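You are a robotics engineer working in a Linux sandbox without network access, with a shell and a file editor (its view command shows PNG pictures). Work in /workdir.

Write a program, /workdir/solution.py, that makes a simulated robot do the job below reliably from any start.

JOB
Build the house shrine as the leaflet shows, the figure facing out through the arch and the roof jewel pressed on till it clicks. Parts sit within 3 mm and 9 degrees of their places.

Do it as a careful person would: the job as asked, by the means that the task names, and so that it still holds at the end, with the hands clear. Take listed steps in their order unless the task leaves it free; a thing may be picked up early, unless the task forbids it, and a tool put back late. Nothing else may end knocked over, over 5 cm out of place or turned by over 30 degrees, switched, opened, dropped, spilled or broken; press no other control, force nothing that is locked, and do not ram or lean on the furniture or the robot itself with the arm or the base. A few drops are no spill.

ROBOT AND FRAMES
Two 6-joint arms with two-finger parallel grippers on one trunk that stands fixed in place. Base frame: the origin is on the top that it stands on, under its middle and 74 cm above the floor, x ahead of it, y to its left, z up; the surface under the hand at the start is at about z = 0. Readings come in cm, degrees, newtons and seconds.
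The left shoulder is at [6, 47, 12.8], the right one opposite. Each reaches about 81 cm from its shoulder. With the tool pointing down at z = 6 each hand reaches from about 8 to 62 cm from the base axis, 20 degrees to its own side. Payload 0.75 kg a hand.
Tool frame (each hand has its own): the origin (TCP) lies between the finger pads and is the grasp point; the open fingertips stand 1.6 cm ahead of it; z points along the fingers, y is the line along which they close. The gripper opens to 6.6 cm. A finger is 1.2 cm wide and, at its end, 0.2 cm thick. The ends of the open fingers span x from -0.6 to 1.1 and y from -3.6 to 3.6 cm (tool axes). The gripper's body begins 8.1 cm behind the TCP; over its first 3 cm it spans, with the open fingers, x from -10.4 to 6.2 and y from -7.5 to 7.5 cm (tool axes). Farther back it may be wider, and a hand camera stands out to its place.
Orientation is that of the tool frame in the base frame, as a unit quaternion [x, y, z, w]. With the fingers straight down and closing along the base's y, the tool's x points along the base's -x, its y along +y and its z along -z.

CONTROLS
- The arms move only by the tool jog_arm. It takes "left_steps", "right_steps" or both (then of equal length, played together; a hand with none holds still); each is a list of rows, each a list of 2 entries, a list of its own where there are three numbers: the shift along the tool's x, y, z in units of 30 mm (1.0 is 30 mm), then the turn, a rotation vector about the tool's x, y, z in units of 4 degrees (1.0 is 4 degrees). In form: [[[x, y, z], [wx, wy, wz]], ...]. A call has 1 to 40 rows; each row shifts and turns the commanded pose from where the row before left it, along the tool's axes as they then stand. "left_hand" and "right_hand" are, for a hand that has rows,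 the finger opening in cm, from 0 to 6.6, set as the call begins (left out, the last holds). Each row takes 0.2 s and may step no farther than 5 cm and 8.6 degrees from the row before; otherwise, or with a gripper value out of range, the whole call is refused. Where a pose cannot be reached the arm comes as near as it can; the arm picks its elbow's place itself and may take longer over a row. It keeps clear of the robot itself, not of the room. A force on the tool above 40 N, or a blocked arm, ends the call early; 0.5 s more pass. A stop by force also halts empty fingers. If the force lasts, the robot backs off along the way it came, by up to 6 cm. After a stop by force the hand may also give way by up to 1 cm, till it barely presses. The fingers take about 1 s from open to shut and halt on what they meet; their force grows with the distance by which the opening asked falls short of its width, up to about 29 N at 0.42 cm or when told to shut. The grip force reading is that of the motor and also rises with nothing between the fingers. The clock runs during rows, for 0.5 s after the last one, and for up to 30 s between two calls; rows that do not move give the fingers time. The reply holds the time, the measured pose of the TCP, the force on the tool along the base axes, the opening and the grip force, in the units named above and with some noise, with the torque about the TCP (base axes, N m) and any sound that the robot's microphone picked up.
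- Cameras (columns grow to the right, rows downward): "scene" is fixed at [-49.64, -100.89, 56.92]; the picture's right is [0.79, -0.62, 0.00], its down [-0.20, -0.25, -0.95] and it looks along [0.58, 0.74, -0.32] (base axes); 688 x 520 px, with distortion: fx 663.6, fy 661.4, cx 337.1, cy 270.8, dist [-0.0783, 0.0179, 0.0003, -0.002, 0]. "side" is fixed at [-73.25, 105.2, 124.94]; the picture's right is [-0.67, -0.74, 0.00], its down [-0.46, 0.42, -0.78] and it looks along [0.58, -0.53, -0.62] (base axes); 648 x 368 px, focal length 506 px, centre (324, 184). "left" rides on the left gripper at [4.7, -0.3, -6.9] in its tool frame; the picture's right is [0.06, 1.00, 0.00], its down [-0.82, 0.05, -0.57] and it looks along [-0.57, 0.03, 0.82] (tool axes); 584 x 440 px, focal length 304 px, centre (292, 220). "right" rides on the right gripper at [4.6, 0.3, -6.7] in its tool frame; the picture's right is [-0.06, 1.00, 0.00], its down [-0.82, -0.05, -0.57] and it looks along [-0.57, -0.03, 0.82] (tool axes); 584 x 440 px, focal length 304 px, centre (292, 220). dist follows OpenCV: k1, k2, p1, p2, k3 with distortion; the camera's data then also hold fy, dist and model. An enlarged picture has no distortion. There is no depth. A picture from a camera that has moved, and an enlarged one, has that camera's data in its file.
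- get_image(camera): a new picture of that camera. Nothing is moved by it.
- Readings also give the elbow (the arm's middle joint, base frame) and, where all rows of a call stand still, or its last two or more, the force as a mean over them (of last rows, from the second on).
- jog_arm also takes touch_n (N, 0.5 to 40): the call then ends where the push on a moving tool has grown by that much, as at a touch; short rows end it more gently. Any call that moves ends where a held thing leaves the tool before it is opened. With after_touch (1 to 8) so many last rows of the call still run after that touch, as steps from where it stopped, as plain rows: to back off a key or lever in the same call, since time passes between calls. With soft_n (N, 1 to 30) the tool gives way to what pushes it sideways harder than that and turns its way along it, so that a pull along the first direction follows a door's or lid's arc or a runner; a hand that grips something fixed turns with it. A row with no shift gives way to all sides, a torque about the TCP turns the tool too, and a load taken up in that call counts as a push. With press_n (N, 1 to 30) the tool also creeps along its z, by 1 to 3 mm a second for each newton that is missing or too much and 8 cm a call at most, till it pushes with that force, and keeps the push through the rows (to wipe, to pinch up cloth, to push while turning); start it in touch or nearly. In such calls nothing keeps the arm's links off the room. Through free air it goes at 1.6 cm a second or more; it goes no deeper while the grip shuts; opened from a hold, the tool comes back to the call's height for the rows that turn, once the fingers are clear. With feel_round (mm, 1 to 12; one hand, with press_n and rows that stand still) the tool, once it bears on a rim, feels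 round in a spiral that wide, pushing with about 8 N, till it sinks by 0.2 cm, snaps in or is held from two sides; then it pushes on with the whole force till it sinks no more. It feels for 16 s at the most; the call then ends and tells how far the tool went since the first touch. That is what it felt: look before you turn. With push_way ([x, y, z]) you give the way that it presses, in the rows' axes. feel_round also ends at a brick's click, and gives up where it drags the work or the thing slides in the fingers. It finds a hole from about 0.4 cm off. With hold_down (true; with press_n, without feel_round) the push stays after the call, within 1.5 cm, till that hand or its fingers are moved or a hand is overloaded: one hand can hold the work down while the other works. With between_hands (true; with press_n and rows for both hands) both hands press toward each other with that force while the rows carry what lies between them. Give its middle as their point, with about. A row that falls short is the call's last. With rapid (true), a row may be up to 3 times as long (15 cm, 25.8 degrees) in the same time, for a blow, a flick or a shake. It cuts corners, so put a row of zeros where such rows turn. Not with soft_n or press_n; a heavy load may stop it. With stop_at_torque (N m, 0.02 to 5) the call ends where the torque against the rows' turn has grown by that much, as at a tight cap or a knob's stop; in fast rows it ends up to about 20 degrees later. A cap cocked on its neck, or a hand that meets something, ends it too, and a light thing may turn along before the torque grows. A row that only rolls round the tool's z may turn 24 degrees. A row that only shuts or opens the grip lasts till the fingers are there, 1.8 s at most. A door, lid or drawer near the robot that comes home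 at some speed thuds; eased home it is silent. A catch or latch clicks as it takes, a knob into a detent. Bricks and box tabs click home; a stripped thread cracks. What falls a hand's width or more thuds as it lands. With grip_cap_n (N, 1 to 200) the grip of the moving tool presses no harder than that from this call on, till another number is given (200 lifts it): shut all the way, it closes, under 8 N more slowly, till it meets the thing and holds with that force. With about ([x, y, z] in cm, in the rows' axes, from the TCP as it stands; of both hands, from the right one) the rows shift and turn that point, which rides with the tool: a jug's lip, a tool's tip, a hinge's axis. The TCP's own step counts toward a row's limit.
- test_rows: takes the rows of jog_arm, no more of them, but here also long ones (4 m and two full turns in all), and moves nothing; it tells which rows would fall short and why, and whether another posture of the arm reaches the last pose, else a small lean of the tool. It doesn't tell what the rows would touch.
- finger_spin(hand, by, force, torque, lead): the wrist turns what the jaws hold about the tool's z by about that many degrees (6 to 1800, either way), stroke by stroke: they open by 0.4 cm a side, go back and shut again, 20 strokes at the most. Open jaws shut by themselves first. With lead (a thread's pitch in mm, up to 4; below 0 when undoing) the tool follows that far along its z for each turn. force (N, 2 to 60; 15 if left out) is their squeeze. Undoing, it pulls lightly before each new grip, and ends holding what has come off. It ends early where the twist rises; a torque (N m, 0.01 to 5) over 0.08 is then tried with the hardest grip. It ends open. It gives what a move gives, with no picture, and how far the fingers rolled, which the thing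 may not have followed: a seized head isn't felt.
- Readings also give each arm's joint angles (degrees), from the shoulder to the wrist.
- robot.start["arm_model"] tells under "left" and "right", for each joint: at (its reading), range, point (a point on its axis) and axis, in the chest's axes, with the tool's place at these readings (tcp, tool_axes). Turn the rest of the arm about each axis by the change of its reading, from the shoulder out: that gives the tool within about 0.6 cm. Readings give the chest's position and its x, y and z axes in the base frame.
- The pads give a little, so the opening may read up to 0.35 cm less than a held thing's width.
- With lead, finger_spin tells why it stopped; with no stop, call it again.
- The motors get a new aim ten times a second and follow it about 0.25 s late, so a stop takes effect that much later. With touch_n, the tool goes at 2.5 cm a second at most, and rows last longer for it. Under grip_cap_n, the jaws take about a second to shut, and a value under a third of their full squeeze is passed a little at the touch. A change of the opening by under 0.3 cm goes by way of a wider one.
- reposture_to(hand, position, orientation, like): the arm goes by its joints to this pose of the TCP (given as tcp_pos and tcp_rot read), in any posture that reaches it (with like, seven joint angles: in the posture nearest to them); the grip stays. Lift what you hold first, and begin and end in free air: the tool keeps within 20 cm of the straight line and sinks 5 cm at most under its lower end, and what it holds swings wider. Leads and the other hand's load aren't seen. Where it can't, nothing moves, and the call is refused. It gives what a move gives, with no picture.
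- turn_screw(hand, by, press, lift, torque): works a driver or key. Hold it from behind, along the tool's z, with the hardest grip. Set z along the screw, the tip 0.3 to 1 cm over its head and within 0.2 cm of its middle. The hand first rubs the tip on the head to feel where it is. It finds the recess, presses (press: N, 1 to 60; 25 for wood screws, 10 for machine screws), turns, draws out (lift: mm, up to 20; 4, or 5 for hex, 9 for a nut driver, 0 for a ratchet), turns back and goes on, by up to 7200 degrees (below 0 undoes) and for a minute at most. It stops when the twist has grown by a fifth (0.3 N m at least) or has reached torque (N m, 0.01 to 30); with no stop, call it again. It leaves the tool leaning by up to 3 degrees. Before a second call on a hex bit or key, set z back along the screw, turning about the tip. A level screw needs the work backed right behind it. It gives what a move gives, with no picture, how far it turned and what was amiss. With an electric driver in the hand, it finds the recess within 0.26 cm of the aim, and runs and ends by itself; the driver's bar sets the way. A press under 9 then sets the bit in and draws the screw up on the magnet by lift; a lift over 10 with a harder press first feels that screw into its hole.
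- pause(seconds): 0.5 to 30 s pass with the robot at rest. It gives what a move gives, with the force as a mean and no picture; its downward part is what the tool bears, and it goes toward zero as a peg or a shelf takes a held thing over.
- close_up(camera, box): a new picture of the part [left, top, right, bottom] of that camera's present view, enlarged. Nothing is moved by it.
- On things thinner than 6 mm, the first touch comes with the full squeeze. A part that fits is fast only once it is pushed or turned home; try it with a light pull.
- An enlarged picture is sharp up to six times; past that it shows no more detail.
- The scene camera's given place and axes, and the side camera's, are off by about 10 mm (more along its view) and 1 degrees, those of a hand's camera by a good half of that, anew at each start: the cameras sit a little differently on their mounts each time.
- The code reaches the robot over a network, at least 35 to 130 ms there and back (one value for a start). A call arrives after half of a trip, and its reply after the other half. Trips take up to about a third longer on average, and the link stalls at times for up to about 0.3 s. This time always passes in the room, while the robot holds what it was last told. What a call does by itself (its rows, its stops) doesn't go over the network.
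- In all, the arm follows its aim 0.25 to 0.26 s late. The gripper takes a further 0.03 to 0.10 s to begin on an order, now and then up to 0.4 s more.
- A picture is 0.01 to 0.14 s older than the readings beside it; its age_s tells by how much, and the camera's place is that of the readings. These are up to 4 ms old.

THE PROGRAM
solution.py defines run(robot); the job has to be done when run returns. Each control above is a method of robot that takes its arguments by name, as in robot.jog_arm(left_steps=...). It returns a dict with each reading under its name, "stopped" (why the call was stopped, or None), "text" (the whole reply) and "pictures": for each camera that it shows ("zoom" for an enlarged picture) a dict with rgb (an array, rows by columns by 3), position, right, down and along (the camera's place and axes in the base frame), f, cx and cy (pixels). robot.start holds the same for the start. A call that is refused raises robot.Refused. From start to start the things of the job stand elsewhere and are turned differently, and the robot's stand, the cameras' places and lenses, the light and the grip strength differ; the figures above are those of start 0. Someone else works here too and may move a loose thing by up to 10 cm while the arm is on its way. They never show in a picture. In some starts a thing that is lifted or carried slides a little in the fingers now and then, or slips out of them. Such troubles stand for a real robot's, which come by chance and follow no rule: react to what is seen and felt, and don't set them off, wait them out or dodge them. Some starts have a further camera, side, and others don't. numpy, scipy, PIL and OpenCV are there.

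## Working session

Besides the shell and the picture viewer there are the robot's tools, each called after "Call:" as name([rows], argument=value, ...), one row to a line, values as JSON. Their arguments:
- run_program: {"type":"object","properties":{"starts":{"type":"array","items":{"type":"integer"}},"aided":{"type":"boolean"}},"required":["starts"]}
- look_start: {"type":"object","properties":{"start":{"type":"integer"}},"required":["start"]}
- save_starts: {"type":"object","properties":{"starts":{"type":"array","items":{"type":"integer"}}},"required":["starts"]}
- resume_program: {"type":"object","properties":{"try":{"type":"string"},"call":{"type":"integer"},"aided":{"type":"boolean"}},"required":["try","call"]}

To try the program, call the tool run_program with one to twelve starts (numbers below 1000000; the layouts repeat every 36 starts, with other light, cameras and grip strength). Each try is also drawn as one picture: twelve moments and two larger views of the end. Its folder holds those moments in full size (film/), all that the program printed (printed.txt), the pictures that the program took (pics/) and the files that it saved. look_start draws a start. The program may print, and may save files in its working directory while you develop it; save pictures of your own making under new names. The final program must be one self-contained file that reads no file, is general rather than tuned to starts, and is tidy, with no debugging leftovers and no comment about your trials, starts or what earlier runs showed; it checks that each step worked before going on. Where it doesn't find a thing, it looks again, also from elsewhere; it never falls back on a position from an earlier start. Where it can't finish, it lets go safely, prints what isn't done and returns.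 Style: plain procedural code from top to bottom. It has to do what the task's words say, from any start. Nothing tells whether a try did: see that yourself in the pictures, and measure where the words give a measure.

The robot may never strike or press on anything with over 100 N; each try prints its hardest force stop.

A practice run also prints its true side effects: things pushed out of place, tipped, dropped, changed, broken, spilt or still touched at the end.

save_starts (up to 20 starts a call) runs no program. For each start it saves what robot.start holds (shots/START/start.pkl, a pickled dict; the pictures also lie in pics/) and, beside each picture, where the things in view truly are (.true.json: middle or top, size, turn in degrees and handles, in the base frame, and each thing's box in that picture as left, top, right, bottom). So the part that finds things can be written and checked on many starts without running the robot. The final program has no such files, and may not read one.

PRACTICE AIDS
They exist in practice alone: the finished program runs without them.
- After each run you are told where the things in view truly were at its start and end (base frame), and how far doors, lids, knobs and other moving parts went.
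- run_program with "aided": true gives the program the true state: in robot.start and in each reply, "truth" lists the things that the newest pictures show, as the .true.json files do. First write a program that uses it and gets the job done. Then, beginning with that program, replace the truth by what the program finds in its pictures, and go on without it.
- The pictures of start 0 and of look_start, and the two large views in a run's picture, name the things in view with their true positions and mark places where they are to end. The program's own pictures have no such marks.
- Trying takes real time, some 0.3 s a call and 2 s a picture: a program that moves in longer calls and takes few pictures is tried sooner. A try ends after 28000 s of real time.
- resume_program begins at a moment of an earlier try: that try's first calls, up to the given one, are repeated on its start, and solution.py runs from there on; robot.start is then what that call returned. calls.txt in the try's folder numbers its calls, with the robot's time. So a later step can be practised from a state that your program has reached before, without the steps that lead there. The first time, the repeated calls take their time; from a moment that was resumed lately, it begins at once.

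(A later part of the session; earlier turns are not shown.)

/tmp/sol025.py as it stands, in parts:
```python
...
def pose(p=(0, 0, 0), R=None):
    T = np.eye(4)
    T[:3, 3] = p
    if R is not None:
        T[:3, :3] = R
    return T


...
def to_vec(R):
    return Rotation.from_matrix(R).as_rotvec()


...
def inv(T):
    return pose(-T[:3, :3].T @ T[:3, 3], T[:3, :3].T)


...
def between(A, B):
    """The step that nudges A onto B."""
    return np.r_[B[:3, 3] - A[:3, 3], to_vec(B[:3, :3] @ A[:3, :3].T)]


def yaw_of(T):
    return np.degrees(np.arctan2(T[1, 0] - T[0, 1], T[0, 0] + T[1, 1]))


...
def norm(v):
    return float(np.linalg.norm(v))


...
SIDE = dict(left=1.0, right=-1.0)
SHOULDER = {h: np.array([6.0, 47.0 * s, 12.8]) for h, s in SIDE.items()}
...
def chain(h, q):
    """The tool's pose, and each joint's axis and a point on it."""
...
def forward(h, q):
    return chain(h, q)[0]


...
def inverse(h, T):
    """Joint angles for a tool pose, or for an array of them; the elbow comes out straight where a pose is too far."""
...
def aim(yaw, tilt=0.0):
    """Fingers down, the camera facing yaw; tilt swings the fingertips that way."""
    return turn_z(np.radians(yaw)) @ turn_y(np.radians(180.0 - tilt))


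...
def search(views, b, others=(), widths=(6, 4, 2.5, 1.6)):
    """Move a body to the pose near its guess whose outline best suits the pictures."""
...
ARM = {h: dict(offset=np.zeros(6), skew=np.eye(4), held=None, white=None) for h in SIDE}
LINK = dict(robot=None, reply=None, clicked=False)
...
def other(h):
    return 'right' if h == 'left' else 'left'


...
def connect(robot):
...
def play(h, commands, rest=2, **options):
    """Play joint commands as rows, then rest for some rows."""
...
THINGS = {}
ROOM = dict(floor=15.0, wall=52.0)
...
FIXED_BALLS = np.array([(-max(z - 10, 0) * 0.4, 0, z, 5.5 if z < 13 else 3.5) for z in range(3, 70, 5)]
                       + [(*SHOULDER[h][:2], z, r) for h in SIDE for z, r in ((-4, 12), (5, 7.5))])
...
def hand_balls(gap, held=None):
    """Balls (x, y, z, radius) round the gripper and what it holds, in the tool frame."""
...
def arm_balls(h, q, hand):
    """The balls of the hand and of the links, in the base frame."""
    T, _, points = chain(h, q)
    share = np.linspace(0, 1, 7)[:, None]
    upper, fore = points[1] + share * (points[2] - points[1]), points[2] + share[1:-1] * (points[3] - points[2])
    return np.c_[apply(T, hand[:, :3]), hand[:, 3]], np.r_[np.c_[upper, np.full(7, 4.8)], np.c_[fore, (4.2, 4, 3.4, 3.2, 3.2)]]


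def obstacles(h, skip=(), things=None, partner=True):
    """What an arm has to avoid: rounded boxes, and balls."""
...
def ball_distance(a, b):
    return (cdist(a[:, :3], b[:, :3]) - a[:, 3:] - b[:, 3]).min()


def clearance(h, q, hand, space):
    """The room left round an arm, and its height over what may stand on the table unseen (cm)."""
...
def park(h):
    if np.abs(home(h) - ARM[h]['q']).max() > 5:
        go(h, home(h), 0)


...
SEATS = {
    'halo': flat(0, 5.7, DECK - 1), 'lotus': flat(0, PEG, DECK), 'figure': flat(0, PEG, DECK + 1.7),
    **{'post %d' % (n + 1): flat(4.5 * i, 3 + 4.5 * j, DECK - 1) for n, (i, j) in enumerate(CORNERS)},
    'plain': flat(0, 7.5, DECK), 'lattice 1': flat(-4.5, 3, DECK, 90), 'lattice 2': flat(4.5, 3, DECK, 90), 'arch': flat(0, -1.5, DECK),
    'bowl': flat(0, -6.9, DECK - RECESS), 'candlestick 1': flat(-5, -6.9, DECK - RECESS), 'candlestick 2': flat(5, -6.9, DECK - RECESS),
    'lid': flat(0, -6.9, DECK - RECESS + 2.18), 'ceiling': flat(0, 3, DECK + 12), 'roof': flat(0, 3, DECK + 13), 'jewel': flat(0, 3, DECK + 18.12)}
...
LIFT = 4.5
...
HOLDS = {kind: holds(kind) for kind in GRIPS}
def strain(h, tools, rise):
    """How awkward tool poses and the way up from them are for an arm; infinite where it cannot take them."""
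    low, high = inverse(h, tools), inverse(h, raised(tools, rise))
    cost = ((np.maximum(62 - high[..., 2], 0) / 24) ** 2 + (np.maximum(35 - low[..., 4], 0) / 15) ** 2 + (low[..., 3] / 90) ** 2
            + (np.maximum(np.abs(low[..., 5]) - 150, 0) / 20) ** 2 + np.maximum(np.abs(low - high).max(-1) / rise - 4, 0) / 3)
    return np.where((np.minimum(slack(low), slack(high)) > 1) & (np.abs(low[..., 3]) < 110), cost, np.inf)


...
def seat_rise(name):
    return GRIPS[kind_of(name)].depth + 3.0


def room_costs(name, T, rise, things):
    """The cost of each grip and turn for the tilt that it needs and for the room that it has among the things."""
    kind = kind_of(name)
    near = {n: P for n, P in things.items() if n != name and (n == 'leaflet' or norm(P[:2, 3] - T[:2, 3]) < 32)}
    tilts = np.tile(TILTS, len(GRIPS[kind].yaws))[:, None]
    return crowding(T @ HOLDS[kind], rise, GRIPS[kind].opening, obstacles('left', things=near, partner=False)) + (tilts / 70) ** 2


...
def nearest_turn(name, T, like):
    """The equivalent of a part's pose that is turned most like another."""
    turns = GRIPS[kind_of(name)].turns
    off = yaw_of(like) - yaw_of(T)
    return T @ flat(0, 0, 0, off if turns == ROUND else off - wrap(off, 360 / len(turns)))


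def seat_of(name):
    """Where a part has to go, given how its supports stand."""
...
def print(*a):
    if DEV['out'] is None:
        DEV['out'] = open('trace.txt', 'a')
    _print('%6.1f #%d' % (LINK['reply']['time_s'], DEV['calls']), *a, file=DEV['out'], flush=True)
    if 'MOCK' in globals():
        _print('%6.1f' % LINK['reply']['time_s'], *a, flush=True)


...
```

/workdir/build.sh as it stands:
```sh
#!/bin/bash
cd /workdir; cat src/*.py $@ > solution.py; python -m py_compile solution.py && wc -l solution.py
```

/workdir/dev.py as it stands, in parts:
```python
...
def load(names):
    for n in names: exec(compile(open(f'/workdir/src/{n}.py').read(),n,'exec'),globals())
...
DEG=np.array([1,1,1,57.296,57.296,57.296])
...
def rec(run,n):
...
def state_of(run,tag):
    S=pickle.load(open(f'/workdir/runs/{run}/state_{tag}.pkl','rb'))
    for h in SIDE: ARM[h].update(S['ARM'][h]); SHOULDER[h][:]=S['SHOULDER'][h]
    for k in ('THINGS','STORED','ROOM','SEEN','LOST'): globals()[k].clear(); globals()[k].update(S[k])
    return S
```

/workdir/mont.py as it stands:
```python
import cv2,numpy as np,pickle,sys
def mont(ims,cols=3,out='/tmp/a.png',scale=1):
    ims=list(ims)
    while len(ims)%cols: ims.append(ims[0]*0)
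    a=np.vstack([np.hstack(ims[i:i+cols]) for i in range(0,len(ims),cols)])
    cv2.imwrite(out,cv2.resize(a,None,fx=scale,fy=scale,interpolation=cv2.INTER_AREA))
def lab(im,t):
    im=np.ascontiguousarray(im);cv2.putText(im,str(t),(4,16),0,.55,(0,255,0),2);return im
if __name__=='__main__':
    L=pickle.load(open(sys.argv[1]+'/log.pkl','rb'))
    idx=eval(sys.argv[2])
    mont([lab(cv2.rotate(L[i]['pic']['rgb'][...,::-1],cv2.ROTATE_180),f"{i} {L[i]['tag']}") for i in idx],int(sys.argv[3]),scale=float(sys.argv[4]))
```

```bash
cd /workdir && cat > exp/tr1.py <<'E'


def run(robot):
    import pickle
    np.set_printoptions(precision=2, suppress=True, linewidth=200)
    connect(robot)
    h = 'right'
    ROOM['floor'] = 15
    park(h)
    print(LINK['reply']['text'])
    here = forward(h, ARM[h]['command'])
    def rows(poses):
        poses = [here] + poses
        return [[(s[:3, 3] / 3).tolist(), (np.degrees(to_vec(s[:3, :3])) / 4).tolist()] for s in [inv(a) @ b for a, b in zip(poses, poses[1:])]]
    for p, yaw, tilt in (((10.7, -33.4), -146+70, 0), ((10.7, -33.4), 70, 0), ((10.7, -33.4), 160, 0), ((16, -36.5), 46+146, 0), ((16, -36.5), 46, 0)):
        ps = [pose((*p, z), aim(yaw, tilt)) for z in (28, 20, 12, 8, 6, 5, 4, 3, 2, 1)]
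        import time
        t = time.time()
        r = robot.test_rows(right_steps=rows(ps))
        print(p, yaw, inverse(h, ps[-1]), time.time() - t, {k: v for k, v in r.items() if k not in ('pictures',)})
    ps = [forward(h, ARM[h]['command'] + (0, 0, 0, 0, k, 0)) for k in range(3, 60, 3)]
    r = robot.test_rows(right_steps=rows(ps))
    print(r['text'])
E
cp solution.py /tmp/sol025.py; ./build.sh exp/tr1.py
```

```text
2039 solution.py
```

Call:
run_program(starts=[0])

```text
start 0: the program ran to its end; ended at 4 s after 7 calls; force stops 0; side effects: none; picture: runs/026_start0/film.png
truly, at the start (base frame, cm): shrine base middle [17.3, 3.4, 1.7], turned -88.0 degrees; lotus seat middle [37.3, 0.4, 1.3], turned -165.0 degrees; robed figure middle [47.5, -1.9, 3.7], turned -47.0 degrees; leaf halo middle [32.0, -29.4, 6.6], turned -7.0 degrees; lattice panel middle [34.1, -11.7, 6.5], turned -7.0 degrees; arch panel middle [33.6, -16.1, 6.5], turned -7.0 degrees; lattice panel middle [33.1, -20.5, 6.5], turned -7.0 degrees; plain panel middle [32.6, -24.8, 6.5], turned -7.0 degrees; grooved post middle [17.2, 33.8, 8.0], turned -68.0 degrees; grooved post middle [19.0, 29.1, 8.0], turned -68.0 degrees; grooved post middle [20.9, 24.5, 8.0], turned -68.0 degrees; grooved post middle [22.8, 19.8, 8.0], turned -68.0 degrees; ceiling board middle [42.1, 22.8, 1.2], turned -107.0 degrees; shrine roof middle [42.6, 44.2, 3.0], turned -51.0 degrees; candlestick middle [31.4, 1.8, 3.2], turned -53.0 degrees; candlestick middle [60.2, -25.0, 3.2], turned 144.0 degrees
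truly, at the end (base frame, cm): shrine base middle [17.3, 3.4, 1.7], turned -88.0 degrees; lotus seat middle [37.3, 0.4, 1.3], turned -165.0 degrees; robed figure middle [47.5, -1.9, 3.7], turned -47.0 degrees; leaf halo middle [32.0, -29.4, 6.6], turned -7.0 degrees; lattice panel middle [34.1, -11.7, 6.5], turned -7.0 degrees; arch panel middle [33.6, -16.1, 6.5], turned -7.0 degrees; lattice panel middle [33.1, -20.5, 6.5], turned -7.0 degrees; plain panel middle [32.6, -24.8, 6.5], turned -7.0 degrees; grooved post middle [17.2, 33.8, 8.0], turned -68.0 degrees; grooved post middle [19.0, 29.1, 8.0], turned -68.0 degrees; grooved post middle [20.9, 24.5, 8.0], turned -68.0 degrees; grooved post middle [22.8, 19.8, 8.0], turned -68.0 degrees; ceiling board middle [42.1, 22.8, 1.2], turned -107.0 degrees; shrine roof middle [42.6, 44.2, 3.0], turned -51.0 degrees; candlestick middle [31.4, 1.8, 3.2], turned -53.0 degrees; candlestick middle [60.2, -25.0, 3.2], turned 144.0 degrees
ould fall short': "row 6, 7, 8, 9, 10 (row 6: the arm would meet the robot's body; short by 1.3 cm and 0.0 degrees; no clear posture reaches the last pose from here; it does with the tool turned by [-15.0, -4.0, 0.0] degrees about the base axes)"}
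(10.7, -33.4) 70 [ 70.94 -23.05 159.54  -0.    43.51   0.94] 0.42020726203918457 {'stopped': None, 'text': "right hand would fall short: row 10 (row 10: the arm would meet the robot's body; short by 0.7 cm and 0.0 degrees; no clear posture reaches the last pose from here; it does with the tool turned by [-14.0, -6.0, 0.0] degrees about the base axes)", 'right hand would fall short': "row 10 (row 10: the arm would meet the robot's body; short by 0.7 cm and 0.0 degrees; no clear posture reaches the last pose from here; it does with the tool turned by [-14.0, -6.0, 0.0] degrees about the base axes)"}
(10.7, -33.4) 160 [ 70.94 -23.05 159.54   0.    43.51 -89.06] 0.7073848247528076 {'stopped': None, 'text': "right hand would fall short: row 4, 5, 6, 7, 8, 9, 10 (row 4: the arm would meet the robot's body; short by 0.9 cm and 0.0 degrees; no clear posture reaches the last pose from here; it does with the tool turned by [-27.0, -13.0, -1.0] degrees about the base axes)", 'right hand would fall short': "row 4, 5, 6, 7, 8, 9, 10 (row 4: the arm would meet the robot's body; short by 0.9 cm and 0.0 degrees; no clear posture reaches the last pose from here; it does with the tool turned by [-27.0, -13.0, -1.0] degrees about the base axes)"}
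(16, -36.5) 192 [  46.4   -22.78  159.35    0.     43.43 -145.6 ] 0.748793363571167 {'stopped': None, 'text': "right hand would fall short: row 5, 6, 7, 8, 9, 10 (row 5: the arm would meet the robot's body; short by 1.6 cm and 0.0 degrees; no clear posture reaches the last pose from here; it does with the tool turned by [-25.0, 16.0, 0.0] degrees about the base axes)", 'right hand would fall short': "row 5, 6, 7, 8, 9, 10 (row 5: the arm would meet the robot's body; short by 1.6 cm and 0.0 degrees; no clear posture reaches the last pose from here; it does with the tool turned by [-25.0, 16.0, 0.0] degrees about the base axes)"}
(16, -36.5) 46 [ 46.4  -22.78 159.35  -0.    43.43   0.4 ] 0.39003610610961914 {'stopped': None, 'text': 'every row is in reach', 'every row is in reach': ''}
right hand would fall short: row 9, 10, 11, 12, 13, 14, 15, 16, 17, 18, 19 (row 9: joint 5 at its end (1 is at the shoulder); short by 0.7 cm and 2.0 degrees; another posture of the arm reaches the last pose)
```

```bash
cd /workdir && cat > exp/tr2.py <<'E'


def run(robot):
    import pickle, time
    connect(robot)
    ROOM['floor'] = 15
    park('right'); park('left')
    L = []
    rng = np.random.default_rng(3)
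    def test(h, qs, kind):
        poses = [forward(h, q) for q in [ARM[h]['command']] + list(qs)]
        rows = [[(s[:3, 3] / 3).tolist(), (np.degrees(to_vec(s[:3, :3])) / 4).tolist()] for s in [inv(a) @ b for a, b in zip(poses, poses[1:])]]
        try:
            text = robot.test_rows(**{h + '_steps': rows})['text']
        except robot.Refused as e:
            text = 'refused ' + str(e)
        L.append(dict(h=h, qs=np.array(qs), kind=kind, text=text, partner=ARM[other(h)]['q'].copy()))
    t0 = time.time()
    for n in range(700):
        if time.time() - t0 > 420:
            break
        h = 'right' if n % 4 else 'left'
        s = SIDE[h]
        q0 = ARM[h]['command']
        if n % 3 == 0:   # radially inward, low
            a = np.radians(rng.uniform(-20, 105)); d = np.array([np.cos(a), -s * np.sin(a), 0])
            R = aim(rng.uniform(-180, 180), rng.choice([0, 0, 12, 24, -18])); z = rng.uniform(1, 22)
            qs = [inverse(h, pose(SHOULDER[h] * (1, 1, 0) + d * r + (0, 0, z), R)) for r in np.linspace(29, 9, 34)]
            kind = 'base'
        elif n % 3 == 1:  # toward the trunk
            a = np.radians(rng.uniform(-20, 100)); d = np.array([np.cos(a), s * np.sin(a), 0])
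            R = aim(rng.uniform(-180, 180), rng.choice([0, 0, 12, 24, 36, -18, 50])); z = rng.uniform(1, 35)
            qs = [inverse(h, pose(d * r + (0, 0, z), R)) for r in np.linspace(22, 0, 34)]
            kind = 'trunk'
        else:
            for _ in range(1000):
                q = rng.uniform((-20, -70, 30, -100, 15, -170), (110, 60, 170, 100, 124, 170))
                if forward(h, q)[2, 3] > 3 and clearance(h, q, hand_balls(6.6), obstacles(h))[0] < 1.5:
                    break
            qs = list(np.linspace(q0, q, 36)[2:]); kind = 'free'
        qs = np.array(qs)
        ok = np.all((qs > (-174, -103, 20, -174, 5, -174)) & (qs < (174, 69, 177, 174, 125, 174)), axis=1) & (np.abs(qs - qs[:1])[:, [3, 5]].max(1) < 120)
        qs = qs[:np.argmin(np.r_[ok, False])]
        if len(qs) < 5:
            continue
        test(h, list(np.linspace(q0, qs[0], 7)[1:-1]) + list(qs), kind)
    pickle.dump(L, open('log.pkl', 'wb'))
    h = 'right'
    out = open('out.txt', 'w')
    for k in (20, 20, -20, -20):
        play(h, np.linspace(ARM[h]['command'], ARM[h]['command'] + (0, 0, 0, 0, k, 0), 9)[1:])
        print(np.round(ARM[h]['command']), np.round(ARM[h]['q']), {k: v for k, v in LINK['reply'].items() if not k.startswith(('left_', 'right_', 'chest', 'text', 'pict'))},
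              [l for l in LINK['reply']['text'].split('\n') if not l.startswith(('left_', 'right_', 'chest'))], file=out)
    out.close()
    print(len(L))
E
./build.sh exp/tr2.py
```

```text
2071 solution.py
```

Call:
run_program(starts=[0])

```text
start 0: the program ran to its end; ended at 117 s after 654 calls; force stops 0; side effects: none; picture: runs/027_start0/film.png
truly, at the start (base frame, cm): shrine base middle [17.3, 3.4, 1.7], turned -88.0 degrees; lotus seat middle [37.3, 0.4, 1.3], turned -165.0 degrees; robed figure middle [47.5, -1.9, 3.7], turned -47.0 degrees; leaf halo middle [32.0, -29.4, 6.6], turned -7.0 degrees; lattice panel middle [34.1, -11.7, 6.5], turned -7.0 degrees; arch panel middle [33.6, -16.1, 6.5], turned -7.0 degrees; lattice panel middle [33.1, -20.5, 6.5], turned -7.0 degrees; plain panel middle [32.6, -24.8, 6.5], turned -7.0 degrees; grooved post middle [17.2, 33.8, 8.0], turned -68.0 degrees; grooved post middle [19.0, 29.1, 8.0], turned -68.0 degrees; grooved post middle [20.9, 24.5, 8.0], turned -68.0 degrees; grooved post middle [22.8, 19.8, 8.0], turned -68.0 degrees; ceiling board middle [42.1, 22.8, 1.2], turned -107.0 degrees; shrine roof middle [42.6, 44.2, 3.0], turned -51.0 degrees; candlestick middle [31.4, 1.8, 3.2], turned -53.0 degrees; candlestick middle [60.2, -25.0, 3.2], turned 144.0 degrees
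truly, at the end (base frame, cm): shrine base middle [17.3, 3.4, 1.7], turned -88.0 degrees; lotus seat middle [37.3, 0.4, 1.3], turned -165.0 degrees; robed figure middle [47.5, -1.9, 3.7], turned -47.0 degrees; leaf halo middle [32.0, -29.4, 6.6], turned -7.0 degrees; lattice panel middle [34.1, -11.7, 6.5], turned -7.0 degrees; arch panel middle [33.6, -16.1, 6.5], turned -7.0 degrees; lattice panel middle [33.1, -20.5, 6.5], turned -7.0 degrees; plain panel middle [32.6, -24.8, 6.5], turned -7.0 degrees; grooved post middle [17.2, 33.8, 8.0], turned -68.0 degrees; grooved post middle [19.0, 29.1, 8.0], turned -68.0 degrees; grooved post middle [20.9, 24.5, 8.0], turned -68.0 degrees; grooved post middle [22.8, 19.8, 8.0], turned -68.0 degrees; ceiling board middle [42.1, 22.8, 1.2], turned -107.0 degrees; shrine roof middle [42.6, 44.2, 3.0], turned -51.0 degrees; candlestick middle [31.4, 1.8, 3.2], turned -53.0 degrees; candlestick middle [60.2, -25.0, 3.2], turned 144.0 degrees
648
```

```bash
cd /workdir && cat runs/027_start0/out.txt | cut -c1-700; cat > t.py <<'E'
from dev import *
from collections import Counter
L=pickle.load(open('runs/027_start0/log.pkl','rb'))
C=Counter()
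for l in L:
    m=re.search(r'\(row (\d+): ([^;]*);',l['text'])
    l['row']=int(m.group(1)) if m else None; l['why']=m.group(2) if m else l['text'][:40]
    C[l['kind'],l['why']]+=1
for k in sorted(C): print(k,C[k])
def comps(l,q,gap=6.6):
    h=l['h'];f,k=arm_balls(h,q,hand_balls(gap));B=np.r_[f,k[7:]]
    own=np.array([(*SHOULDER[h][:2],z,r) for z,r in ((-4,12),(5,7.5))])
    mate=np.concatenate(arm_balls(other(h),l['partner'],hand_balls(6.6)))
    return np.array([ball_distance(B,FIXED_BALLS[:14]),ball_distance(B,own),ball_distance(f,k[:9]),ball_distance(B,mate)])
for kind in ('base','trunk','free'):
    A=np.array([comps(l,l['qs'][l['row']-1]) for l in L if l['kind']==kind and l['row'] and 'body' in l['why'] and l['row']>7])
    print(kind,len(A))
    for j in range(4):
        k=A.argmin(1)==j
        if k.any(): print('  ',j,k.sum(),np.percentile(A[k,j],[0,10,50,90,100]))
E
python t.py
```

```text
[ 41. -27. 106.   0. 121.   6.] [ 41. -28. 106.   0. 121.   6.] {'stopped': None, 'time_s': 110.0, "right joints allow a turn about the tool's z of": [170.0, -180.0]} ['time_s: 110.0', "right joints allow a turn about the tool's z of: [170.0, -180.0]"]
[ 41. -27. 106.   0. 141.   6.] [ 41. -28. 106.   0. 125.   6.] {'stopped': None, 'time_s': 111.2, 'right hand out of reach, approached as far as the arm can': 'row 3 (row 3: joint 5 at its end (1 is at the shoulder); short by 0.9 cm and 3.0 degrees)', "right joints allow a turn about the tool's z of": [170.0, -180.0]} ['time_s: 111.2', 'right hand out of reach, approached as far as the arm can: row 3 (row 3: joint 5 at its end (1 is at the shoulder); short by 0.9 cm and 3.0 degrees)', "right joints allow a turn about the tool's z of: [170.0, -180.0]"]
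[ 41. -27. 106.   0. 121.   6.] [ 41. -28. 106.   0. 106.   6.] {'stopped': None, 'time_s': 113.8, "right joints allow a turn about the tool's z of": [170.0, -180.0]} ['time_s: 113.8', "right joints allow a turn about the tool's z of: [170.0, -180.0]"]
[ 41. -27. 106.   0. 101.   6.] [ 41. -28. 106.   0.  86.   6.] {'stopped': None, 'time_s': 116.5, "right joints allow a turn about the tool's z of": [170.0, -180.0]} ['time_s: 116.5', "right joints allow a turn about the tool's z of: [170.0, -180.0]"]
('base', 'every row is in reach') 96
('base', "the arm would meet the robot's body") 131
('free', 'every row is in reach') 148
('free', "the arm would meet the robot's body") 85
('trunk', 'every row is in reach') 47
('trunk', "the arm would meet the robot's body") 141
base 131
   1 63 [-0.76  0.88  2.45  3.59  4.19]
   2 68 [-2.67 -0.81  0.2   2.97  3.99]
trunk 141
   0 141 [-3.87 -2.79 -1.78 -0.62  0.38]
free 85
   0 21 [-4.69 -2.69 -1.69 -0.21  0.52]
   1 33 [-0.48  0.54  2.05  3.75  4.3 ]
   2 31 [-2.18 -1.38 -0.02  1.28  1.58]
```

```bash
cd /workdir && cat > t.py <<'E'
from dev import *
from scipy.optimize import least_squares
L=pickle.load(open('runs/027_start0/log.pkl','rb'))
for l in L:
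    m=re.search(r'\(row (\d+): ([^;]*);',l['text'])
    l['row']=int(m.group(1)) if m else None
H=hand_balls(6.6)
Bd=[(l['h'],(l['qs'][l['row']-1]+l['qs'][l['row']-2])/2,l['kind']) for l in L if l['row'] and l['row']>7]
OK=[(l['h'],q) for l in L for q in (l['qs'][5:max(l['row']-2,5)] if l['row'] else l['qs'][5:])[::-3]]
print(len(Bd),len(OK))
def parts(h,q):
    f,k=arm_balls(h,q,H);return f,k
P=[parts(h,q)+(h,q,kind) for h,q,kind in Bd]
from collections import Counter
rows=[]
for f,k,h,q,kind in P:
    B=np.r_[f,k[7:]]
    own=np.array([(*SHOULDER[h][:2],z,r) for z,r in ((-4,12),(5,7.5))])
    D=lambda a,b:cdist(a[:,:3],b[:,:3])-a[:,3:]-b[:,3]
    d0,d1,d2=D(B,FIXED_BALLS[:14]),D(B,own),D(f,k[:9])
    rows.append((d0.min(),d1.min(),d2.min(),*np.unravel_index(d0.argmin(),d0.shape),*np.unravel_index(d1.argmin(),d1.shape),*np.unravel_index(d2.argmin(),d2.shape),q[2],q[4],q[5],forward(h,q)[2,3]))
R=np.array(rows)
k=R[:,0]>1
S=R[k];S=S[np.argsort(S[:,1])]
for r in S[::3]: print(np.round(r[1:3],1),r[5:9].astype(int),np.round(r[9:]))
print(H[28:])
E
python t.py
```

```text
357 6213
[-0.5  0. ] [35  1 36  0] [168.  43.   9.   5.]
[-0.2  3.2] [ 3  0 35  0] [154.  58.  -0.   1.]
[0.4 5.1] [ 2  0 35  0] [151.  59.  12.   2.]
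[ 0.5 -0.1] [ 3  1 21  0] [151.  81. -68.  11.]
[ 0.6 -0. ] [ 3  1 21  0] [151.  83.  55.  12.]
[0.6 0.2] [ 0  1 18  0] [ 149.   84. -129.   11.]
[0.7 0. ] [ 3  1 21  0] [150.  83. -56.  12.]
[0.7 0.1] [ 1  1 19  0] [148.  85. -97.  12.]
[0.8 0.4] [ 3  1 25  0] [150.  81. -57.  11.]
[0.9 3.1] [ 2  1 10  0] [141.  88.  99.   8.]
[1.  0.9] [35  1 35  0] [159.  57.  -3.   4.]
[1.1 2.6] [38  0 26  1] [148. 101.  40.  10.]
[ 1.1 -0.3] [ 2  1 24  0] [152.  84.  78.  12.]
[1.2 1.6] [35  1 35  0] [159.  55.  -7.   4.]
[ 1.2 -1.6] [38  1 38  0] [ 160.   62. -118.    8.]
[ 1.3 -0.8] [ 9  1 25  0] [ 153.   89. -113.   12.]
[1.3 5. ] [3 0 2 0] [134.  97. 101.   6.]
[1.4 2.6] [1 1 5 0] [140.  94. -78.   9.]
[1.5 3.5] [2 0 3 0] [135.  98. -79.   8.]
[ 1.6 -0.7] [1 1 3 1] [140. 111. -27.  12.]
[ 1.6 -1.5] [1 1 3 0] [142. 106. -25.  14.]
[ 1.7 -0.6] [ 9  1 25  0] [ 153.   90. -110.   12.]
[ 1.8 -0.6] [38  1 38  0] [160.  47. 142.   6.]
[1.8 1.7] [ 3  1 25  0] [151.  77. -44.  11.]
[1.9 7.6] [0 0 3 0] [131.  94. -25.   5.]
[2.  4.4] [35  0 41  1] [166.  17. -27.   1.]
[2. 4.] [ 2  0 35  0] [148.  73.  10.   6.]
[2.2 4.6] [13  0 34  0] [154.  45. -82.   2.]
[2.3 0.3] [ 0  1 12  0] [147. 107.  -9.  15.]
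[2.3 1.5] [29  1 35  2] [151. 114.  33.  16.]
[2.4 3.9] [35  1 36  0] [164.  30.  31.   4.]
[2.4 8.4] [ 1  0 13  0] [132.  87. -77.   4.]
[ 2.5 -0.5] [26  1 38  1] [ 155.  116. -102.   18.]
[2.5 4.8] [20  0 30  0] [155.  42.  95.   2.]
[2.6 3.2] [35  1 36  0] [163.  47. -63.   6.]
[2.6 4.1] [ 0  0 38  1] [144.  92. 128.   9.]
[2.7 6.4] [ 9  0 34  0] [154.  47. -42.   3.]
[2.8 2.6] [23  1 34  0] [155.  60. -88.   7.]
[2.9 1.3] [14  1 20  1] [145. 112.  -7.  15.]
[2.9 6.2] [ 9  1 35  2] [137. 108. -50.  10.]
[3.  2.2] [20  1 28  0] [153.  66.  84.   9.]
[3.  1.2] [35  1 35  0] [154. 100.  96.  14.]
[3.1 6.1] [11  0 34  0] [153.  45. 119.   2.]
[3.1 1.5] [15  1 27  1] [149.  95. -70.  10.]
[3.2 6.4] [2 1 2 0] [132. 105. -33.  10.]
[3.2 4.5] [35  1 36  0] [163.  40. -68.   4.]
[3.3 5.9] [ 0  0 26  0] [145.  70. 143.   6.]
[3.3 4.5] [ 0  0 38  0] [ 152.   58. -134.    6.]
[3.4 3.2] [18  1 26  0] [150.  65. 109.   8.]
[ 3.4 -0.1] [ 1  0 38  1] [ 155.   64. -167.    7.]
[3.5 3.2] [ 9  1 29  0] [148.  70. -73.  10.]
[3.5 5.2] [ 1  0 27  0] [149.  61. 122.   6.]
[3.5 6.2] [3 1 3 0] [135.  95.  -8.   9.]
[3.6 1. ] [29  1 35  1] [151. 116.  81.  17.]
[3.6 8.2] [ 2  0 35  2] [132.  98. -25.   9.]
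[3.7 3.7] [ 2  0 30  0] [152.  60.  92.   7.]
[3.7 3.8] [ 1  0 27  0] [ 150.   63. -112.    8.]
[3.8 5.1] [3 1 3 0] [133. 100. -32.  10.]
[ 3.9 -0.7] [1 1 1 0] [142. 105. 111.  17.]
[3.9 6.3] [ 4  0 30  0] [151.  50. 121.   4.]
[4.1 5.3] [21  0 35  1] [141. 104.  42.  11.]
[4.3 4.7] [38  0 26  1] [144.  96. -82.   9.]
[4.5 4.3] [12  1 28  0] [148.  67.  63.   9.]
[4.8 0.8] [ 0  1 14  1] [142. 107.  58.  17.]
[ 5.3 -0.8] [0 1 2 1] [139. 109.  78.  18.]
[28.5 12.1] [42  1 41  8] [37. 49. -2. 35.]
[[  1.3  -5.3  -6.8   1.5]
 [  1.3   5.3  -6.8   1.5]
 [  0.   -5.6 -10.    2.3]
 [  0.   -2.8 -10.    2.3]
 [  0.    0.  -10.    2.3]
 [  0.    2.8 -10.    2.3]
 [  0.    5.6 -10.    2.3]
 [  4.9   0.   -7.8   1.8]
 [  3.5   0.  -10.5   2.5]
 [ -4.    0.  -12.    2.8]
 [ -7.8   0.  -12.5   3.4]
 [  0.    0.  -13.5   3.8]
 [  0.    0.  -17.    3.4]
 [  0.    0.  -20.5   3.6]]
```

```bash
cd /workdir && cat > t2.py <<'E'
from dev import *
from scipy.optimize import least_squares
L=pickle.load(open('runs/027_start0/log.pkl','rb'))
for l in L:
    m=re.search(r'\(row (\d+): ([^;]*);',l['text'])
    l['row']=int(m.group(1)) if m else None
H=hand_balls(6.6)
Bd=[(l['h'],(l['qs'][l['row']-1]+l['qs'][l['row']-2])/2,l['kind']) for l in L if l['row'] and l['row']>7]
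keep=[]
for h,q,kind in Bd:
    f,k=arm_balls(h,q,H);B=np.r_[f,k[7:]]
    own=np.array([(*SHOULDER[h][:2],z,r) for z,r in ((-4,12),(5,7.5))])
    if ball_distance(B,FIXED_BALLS[:14])>1 and ball_distance(B,own)<10: keep.append((h,q,f,k))
F=np.array([f-np.r_[SHOULDER[h][:2],0,0] for h,q,f,k in keep]);K=np.array([k-np.r_[SHOULDER[h][:2],0,0] for h,q,f,k in keep])
def dist(p):
    own=np.array([(0,0,p[0],p[1]),(0,0,p[2],p[3]),(0,0,p[4],p[5])])
    R=F[...,3]+np.r_[[p[7]]*28,[0]*14]
    d1=(np.linalg.norm(F[:,:,None,:3]-own[:,:3],axis=3)-R[...,None]-own[:,3]).min((1,2))
    d2=(np.linalg.norm(F[:,:,None,:3]-K[:,None,:9,:3],axis=3)-R[...,None]-K[:,None,:9,3]).min((1,2))-p[6]
    return np.minimum(d1,d2)
for x0 in ([-4,15,5,11,12,6,1,0],[0,12,5,11,10,9,0,0],[-8,18,4,12,8,9,1,0]):
  for fix in (1,0):
    r=least_squares(lambda p:np.r_[(lambda d:np.where(d>0,4*d,d))(dist(p)),p[7]*100*fix],x0)
    d=dist(r.x);print(r.x,np.percentile(d,[0,10,50,90,97,100]))
for p in ([-4,16,5,11.5,5,0,1.5,0],[-4,15.5,6,11,5,0,1.,0],[-4,15,5,11.5,5,0,1.,0]):
    print(p,np.percentile(dist(p),[0,10,50,90,97,100]))
E
python t2.py
```

```text
[ 1.55 12.22  0.4  13.39 42.33  7.96  0.44  0.  ] [-3.13 -1.98 -0.86  0.28  0.58  0.78]
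[ 0.29 11.21 -0.09 13.47  7.64  6.41  0.51  0.22] [-3.18 -1.98 -0.8   0.31  0.52  0.71]
[-5.46 11.39  1.22 12.64  0.4  13.39  0.57  0.  ] [-3.13 -2.01 -0.87  0.28  0.58  0.67]
[ 0.78 12.85  0.42 13.19  7.92  5.42  0.41  0.23] [-3.04 -2.   -0.81  0.32  0.55  0.82]
[ 2.59  9.22  0.4  13.39  0.35 13.31  0.57  0.  ] [-3.13 -2.01 -0.87  0.28  0.58  0.67]
[ 2.54 -2.38 -8.51 14.22 -0.09 13.47  0.51  0.22] [-3.18 -1.98 -0.8   0.31  0.52  0.71]
[-4, 16, 5, 11.5, 5, 0, 1.5, 0] [-4.52 -3.31 -1.65 -0.29  0.18  0.62]
[-4, 15.5, 6, 11, 5, 0, 1.0, 0] [-4.56 -3.36 -1.42  0.02  0.46  0.91]
[-4, 15, 5, 11.5, 5, 0, 1.0, 0] [-4.52 -3.16 -1.19  0.1   0.46  0.73]
```

```bash
cd /workdir && cat > t.py <<'E'
from dev import *
for tag in ('bowl','candlestick1','candlestick2','lid'):
    S=state_of('025_start1012',tag)
    for h in SIDE: print(tag,h,ARM[h]['q'],ARM[h]['command']-ARM[h]['q'],ARM[h]['offset'])
for s in (1008,1009,1011,1014,1016,1017):
    state_of(f'025_start{s}','site');print(s,[ARM[h]['offset'] for h in SIDE])
for n in range(100,109):
    R=rec('025_start1012',n);print(n,R['kind'],R['name'],ARM['left']['q'],ARM['left']['command']-ARM['left']['q'])
E
python t.py
```

```text
bowl left [ 92.7    9.97 108.96 -39.59  52.11  72.36] [ 0.01 -0.01  0.12 -0.01 -0.04  0.01] [ 1.65  0.14 -0.32 -3.48 -0.7   2.51]
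bowl right [  72.61   16.73   97.74  -12.37   48.55 -142.94] [-0.05 -0.41 -0.07  0.09 -0.03  0.04] [-0.91  0.01 -0.16  2.12  0.88  1.04]
candlestick1 left [ 87.58 -16.17 134.37 -47.75  32.78  68.12] [-0.28  0.01 -0.06  0.57 -0.35 -0.7 ] [ 1.65  0.14 -0.32 -3.48 -0.7   2.51]
candlestick1 right [ 75.38  31.55  66.18 -11.11  76.29  64.85] [ 0.03 -0.69  0.15 -0.01  0.02 -0.  ] [-0.91  0.01 -0.16  2.12  0.88  1.04]
candlestick2 left [ 45.59   6.98 106.75  57.37  56.49  15.31] [ 0.21 -0.23  0.13 -0.   -0.45  0.02] [ 1.65  0.14 -0.32 -3.48 -0.7   2.51]
candlestick2 right [68.28 11.88 96.24 -8.85 61.12 44.07] [ 0.01 -0.3  -0.12 -0.15  0.11 -0.13] [-0.91  0.01 -0.16  2.12  0.88  1.04]
lid left [ 93.08  20.11  23.93 -27.1  125.38  16.4 ] [-32.    -5.6   42.25  42.49 -32.13 -27.14] [ 1.65  0.14 -0.32 -3.48 -0.7   2.51]
lid right [72.05 21.31 84.43 -9.99 65.39 48.39] [-0.01 -0.59  0.04 -0.    0.    0.01] [-0.91  0.01 -0.16  2.12  0.88  1.04]
1008 [array([ 1.2 ,  0.01, -0.03, -4.75,  0.4 ,  2.44]), array([ 0.55, -0.09, -0.16,  0.01, -1.6 ,  0.58])]
1009 [array([-0.28,  0.21, -0.29,  1.21, -1.6 ,  1.67]), array([ 0.54,  0.65, -0.05, -3.79, -0.57, -1.49])]
1011 [array([ 0.21,  0.1 ,  0.1 , -1.33,  1.66, -1.65]), array([ 0.32,  0.17, -0.19, -0.37,  0.97, -0.7 ])]
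1014 [array([-0.14,  0.44, -0.42, -0.88,  0.65, -2.94]), array([-1.72, -0.22, -0.46,  5.6 , -0.66,  0.22])]
1016 [array([ 0.6 ,  0.43, -0.59, -2.27,  2.26, -0.33]), array([ 0.9 ,  0.28, -0.74, -0.47, -0.  ,  3.44])]
1017 [array([-0.22,  0.16, -0.3 ,  2.38, -0.4 , -2.38]), array([ 0.23,  0.1 ,  0.04, -2.17,  1.73,  3.2 ])]
100 gauge candlestick 2 [ 45.76   6.81 106.63  57.33  56.39  15.32] [ 0.04 -0.05  0.25  0.03 -0.34  0.  ]
101 gauge candlestick 2 [ 45.67   6.9  106.77  57.32  56.36  15.37] [ 0.13 -0.15  0.11  0.05 -0.31 -0.05]
102 gauge candlestick 2 [ 45.59   6.98 106.75  57.37  56.49  15.31] [ 0.21 -0.23  0.13 -0.   -0.45  0.02]
103 sight lid [ 40.99 -26.67 106.21   0.41 100.53   6.32] [ 0.2   0.02 -0.34 -0.27  0.28 -0.06]
104 gauge lid [ 94.75  31.69  43.41 -32.32 113.76  16.07] [ 1.19  6.12 -0.5  -2.85  0.14  4.64]
105 gauge lid [ 93.14  20.6   24.35 -27.09 125.24  16.28] [-32.06  -6.09  41.84  42.48 -31.99 -27.02]
106 gauge lid [ 93.08  20.1   24.32 -26.96 125.18  16.48] [-32.    -5.59  41.86  42.35 -31.93 -27.22]
107 gauge lid [ 93.08  20.11  23.93 -27.1  125.38  16.4 ] [-32.    -5.6   42.25  42.49 -32.13 -27.14]
108 sight ceiling [ 93.19  19.67  25.79 -27.06 124.41  16.71] [-32.16  -7.5   57.42   5.59 -32.13  79.63]
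```

```bash
cd /workdir && cat > t2.py <<'E'
from dev import *
for s in (1009,1011,1016):
    S=state_of(f'025_start{s}','post4')
    import layouts
    name='plain'
    seat=seat_of(name);rise=seat_rise(name)
    print(s,'base',THINGS['base'][:2,3],yaw_of(THINGS['base']),'plain',THINGS['plain'][:3,3],yaw_of(THINGS['plain']))
    B=inv(THINGS['base'])
    for n in ('halo','post 1','post 2'): print('   ',n,between(SEATS[n],nearest_turn(n,B@THINGS[n],SEATS[n]))*DEG)
    print('   seat',between(SEATS[name],B@seat)*DEG)
    for T,r in ((THINGS[name],LIFT),(seat,rise)):
        print('  strain',np.array([strain(h,T@HOLDS[name],r) for h in SIDE]).reshape(2,-1),'\n  room',room_costs(name,T,r,THINGS).ravel())
E
python t2.py
```

```text
1009 base [21.91 -6.61] -65.68873487981719 plain [ 43.85 -38.54   0.34] 0.2716437612919253
    halo [-0.   -0.04 -0.01 -1.02 -0.14  0.57]
    post 1 [ 0.04 -0.03 -0.   -0.38  0.    0.15]
    post 2 [-0.01  0.03  0.01 -0.05  0.22 -0.03]
   seat [ 0.04  0.05  0.    0.    0.   -0.15]
  strain [[ inf  inf  inf  inf  inf  inf  inf  inf  inf  inf]
 [0.   0.77 0.   0.93 0.01 1.   0.32  inf 0.   0.36]] 
  room [0.25 0.25 0.28 0.28 0.37 0.37 0.56 0.56 0.32 0.32]
  strain [[ inf  inf  inf  inf 0.66  inf 0.    inf  inf  inf]
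 [ inf  inf  inf 0.88  inf 0.15  inf 0.18 0.29  inf]] 
  room [inf inf inf inf inf inf inf inf inf inf]
1011 base [22.86 -2.84] -78.14313873395265 plain [ 40.79 -26.78   0.66] 1.9405884053849947
    halo [-0.03 -0.01 -0.02 -1.05 -0.12 -0.3 ]
    post 1 [ 0.04 -0.04 -0.   -0.4   0.06  0.06]
    post 2 [-0.03 -0.03  0.02 -0.25  0.35  0.27]
   seat [ 0.05  0.04  0.01  0.    0.   -0.24]
  strain [[ inf  inf  inf  inf  inf  inf  inf  inf  inf  inf]
 [0.   0.   0.01 0.06 0.05 0.11 0.18 0.13 0.01 0.02]] 
  room [0.25 0.25 0.28 0.28 0.37 0.37 0.56 0.56 0.32 0.32]
  strain [[ inf  inf  inf  inf 0.37  inf 0.04  inf  inf 1.43]
 [ inf  inf  inf  inf  inf 0.31  inf 0.15 0.71  inf]] 
  room [inf inf inf inf inf inf inf inf inf inf]
1016 base [22.74 -2.97] -79.00413550639965 plain [ 40.79 -33.69   0.75] -5.659686450053988
    halo [ 0.04  0.01 -0.06 -0.64 -0.13  0.32]
    post 1 [-0.02 -0.03  0.   -0.28 -0.01  0.04]
    post 2 [-0.02 -0.03  0.02 -0.22  0.12  0.26]
   seat [-0.01  0.02  0.01  0.    0.   -0.11]
  strain [[ inf  inf  inf  inf  inf  inf  inf  inf  inf  inf]
 [0.   0.02 0.01 0.11 0.04 0.19 0.17 0.23 0.01 0.02]] 
  room [0.25 0.25 0.28 0.28 0.37 0.37 0.56 0.56 0.32 0.32]
  strain [[ inf  inf  inf  inf 0.43  inf 0.04  inf  inf 1.55]
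 [ inf  inf  inf  inf  inf 0.27  inf 0.15 0.64  inf]] 
  room [inf inf inf inf inf inf inf inf inf inf]
```

```bash
cd /workdir && cat > t.py <<'E'
from dev import *
def comps(h,q,partner,gap=6.6):
    f,k=arm_balls(h,q,hand_balls(gap));B=np.r_[f,k[7:]]
    own=np.array([(*SHOULDER[h][:2],z,r) for z,r in ((-4,12),(5,7.5))])
    mate=np.concatenate(arm_balls(other(h),partner,hand_balls(6.6)))
    return np.array([ball_distance(B,FIXED_BALLS[:14]),ball_distance(B,own),ball_distance(f,k[:9]),ball_distance(B,mate)]),forward(h,q)[:3,3],chain(h,q)[2][3]
for n in (103,104,105):
    R=rec('025_start1012',n);a=ARM['left'];print(n,a['q'],a['command'],comps('left',a['q'],ARM['right']['q']),comps('left',a['command'],ARM['right']['q']))
L=pickle.load(open('runs/027_start0/log.pkl','rb'))
for l in L:
    m=re.search(r'\(row (\d+): ([^;]*);',l['text'])
    if m and int(m.group(1))>7:
        q=l['qs'][int(m.group(1))-1];c=comps(l['h'],q,l['partner'])
        if c[0][1]>6 and c[0][2]>2 and c[0][0]>0: print(l['kind'],l['h'],q,c,l['text'][-200:])
E
python t.py; sed -n '735,772p' runs/025_start1012/calls.txt | tr '\n' ';'; sed -n '/= lid/,/= ceiling/p' runs/025_start1012/trace.txt | grep -v sink | cut -c1-170
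```

```text
103 [ 40.99 -26.67 106.21   0.41 100.53   6.32] [ 41.19 -26.65 105.87   0.14 100.8    6.26] (array([33.97, 21.94, 10.71, 47.01]), array([22.  , 32.96, 27.74]), array([22.11, 33.05, 47.72])) (array([33.98, 22.08, 10.66, 47.02]), array([22.01, 32.98, 27.91]), array([22.05, 33.01, 47.89]))
104 [ 94.75  31.69  43.41 -32.32 113.76  16.07] [ 95.94  37.81  42.91 -35.17 113.9   20.71] (array([ 4.93, 28.91,  8.47,  2.77]), array([11.92,  0.4 , 25.9 ]), array([ 1.86, -2.58, 42.9 ])) (array([ 3.64, 28.38,  8.6 ,  2.73]), array([11.58, -0.9 , 21.64]), array([ 0.54, -5.36, 37.68]))
105 [ 93.14  20.6   24.35 -27.09 125.24  16.28] [ 61.08  14.51  66.19  15.39  93.25 -10.74] (array([12.54, 30.48,  5.93, 13.8 ]), array([11.25,  7.25, 41.59]), array([ 3.95,  9.8 , 60.01])) (array([20.56, 28.78, 12.03,  2.21]), array([23.06,  5.22, 26.03]), array([26.73,  9.53, 45.19]))
trunk right [ 95.1   12.39  65.84   0.   101.76 -50.93] (array([ 0.41, 28.99, 10.41, 27.82]), array([ 2.31, -5.6 , 27.01]), array([ 2.31, -5.6 , 46.99])) right hand would fall short: row 30, 31, 32, 33, 34, 35, 36, 37, 38, 39 (row 30: the arm would meet the robot's body; short by 0.5 cm and 0.0 degrees; another posture of the arm reaches the last pose)
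free right [ 96.66 -13.59 107.07  48.22  24.47  37.66] (array([ 0.16, 26.59, 11.93, 33.6 ]), array([-5.51, -1.59, 34.99]), array([  2.69, -18.58,  41.59])) right hand would fall short: row 38, 39 (row 38: the arm would meet the robot's body; short by 0.5 cm and 1.0 degrees; no clear posture reaches the last pose from here)
free left [101.43  40.36  36.45 -62.9   47.83  -2.46] (array([ 0.5 , 28.45, 12.05,  9.73]), array([  5.49, -21.98,  35.13]), array([-4.54, -5.06, 38.64])) the arm would meet the robot's body; short by 1.4 cm and 2.0 degrees; no clear posture reaches the last pose from here; it does with the tool turned by [-6.0, -1.0, -14.0] degrees about the base axes)
trunk right [ 89.07  22.78  66.21  11.9   92.57 -97.27] (array([ 0.03, 28.27, 10.76, 24.39]), array([ 2.65, -0.45, 19.19]), array([ 6.77,  0.03, 38.73])) : the arm would meet the robot's body; short by 0.7 cm and 0.0 degrees; no clear posture reaches the last pose from here; it does with the tool turned by [-2.0, 15.0, 0.0] degrees about the base axes)
735 1608.4 s jog_arm;736 1610.2 s jog_arm;737 1612.2 s jog_arm;738 1612.3 s close_up;739 1612.5 s close_up;740 1618.3 s jog_arm;741 1619.6 s jog_arm;742 1622.4 s jog_arm;743 1622.5 s close_up;744 1624.0 s jog_arm;745 1625.2 s jog_arm;746 1626.9 s jog_arm;747 1628.5 s jog_arm;748 1630.1 s jog_arm;749 1631.8 s jog_arm;750 1633.8 s jog_arm;751 1636.0 s jog_arm;752 1642.3 s jog_arm;753 1649.1 s jog_arm;754 1649.2 s close_up;755 1649.3 s close_up;756 1654.1 s jog_arm;757 1656.0 s jog_arm;758 1657.9 s jog_arm;759 1659.7 s jog_arm;760 1659.8 s close_up;761 1665.4 s jog_arm;762 1665.5 s close_up;763 1665.6 s close_up;764 1672.7 s jog_arm;765 1675.5 s jog_arm;766 1677.2 s jog_arm;767 1678.8 s jog_arm;768 1678.9 s close_up;769 1679.0 s close_up;770 1683.2 s jog_arm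;771 1685.0 s jog_arm;772 1687.0 s jog_arm;1612.2 #739 ===== lid
1622.4 #743   sight 103 lid right True share 0.89 suits 0.73 [ 0.01  0.    0.01  0.02 -0.03 -0.  ]
1625.2 #745   poise 2 [-0.05 -0.14  2.71 -5.63 -4.08 -0.06] q [ 50.  -8. 133.  -1.  50.   6.]
1633.8 #750   grasped lid right gap 1.14 32.8 tilt 12
1649.1 #755   gauge 104 lid ++ OK 0.94 [0.96 0.93] moved [-0.   -0.04  0.08 -0.36  0.03 -0.11] off [ 0.13  0.01  3.3   0.07  0.12 -0.  ] sd [0.33 0.2  0.41]
1654.1 #756   poise 1 [-0.03  0.04  2.46 -0.84 -1.72 -0.18] q [ 72.  23.  83. -10.  67.  48.]
1665.4 #763   gauge 105 lid +++ OK 0.73 [0.95 0.15 0.91] moved [ 0.04  0.01 -0.    0.01  0.02  0.  ] off [ 0.19 -0.02  1.46 -0.69 -1.27 -0.  ] sd [0.24 0.15 0.38]
1678.8 #769   gauge 106 lid ++ OK 0.48 [0.  0.9] moved [ 0.03 -0.04 -0.   -0.54 -0.21 -0.02] off [ 0.01  0.05 -0.04  0.52  1.01 -0.  ] sd [0.44 0.31 0.45]
1678.8 #769   >> insert True
1687.0 #774   gauge 107 lid ++ OK 0.74 [0.53 0.91] moved [-0.01  0.03 -0.04  0.52  0.06  0.  ] off [-0.06  0.06 -0.04  0.52  0.06 -0.  ] sd [0.23 0.17 0.37]
1687.0 #774   >> confirm True
1687.0 #774 CHECKPOINT lid cpu 371
1687.0 #774 ===== ceiling
```

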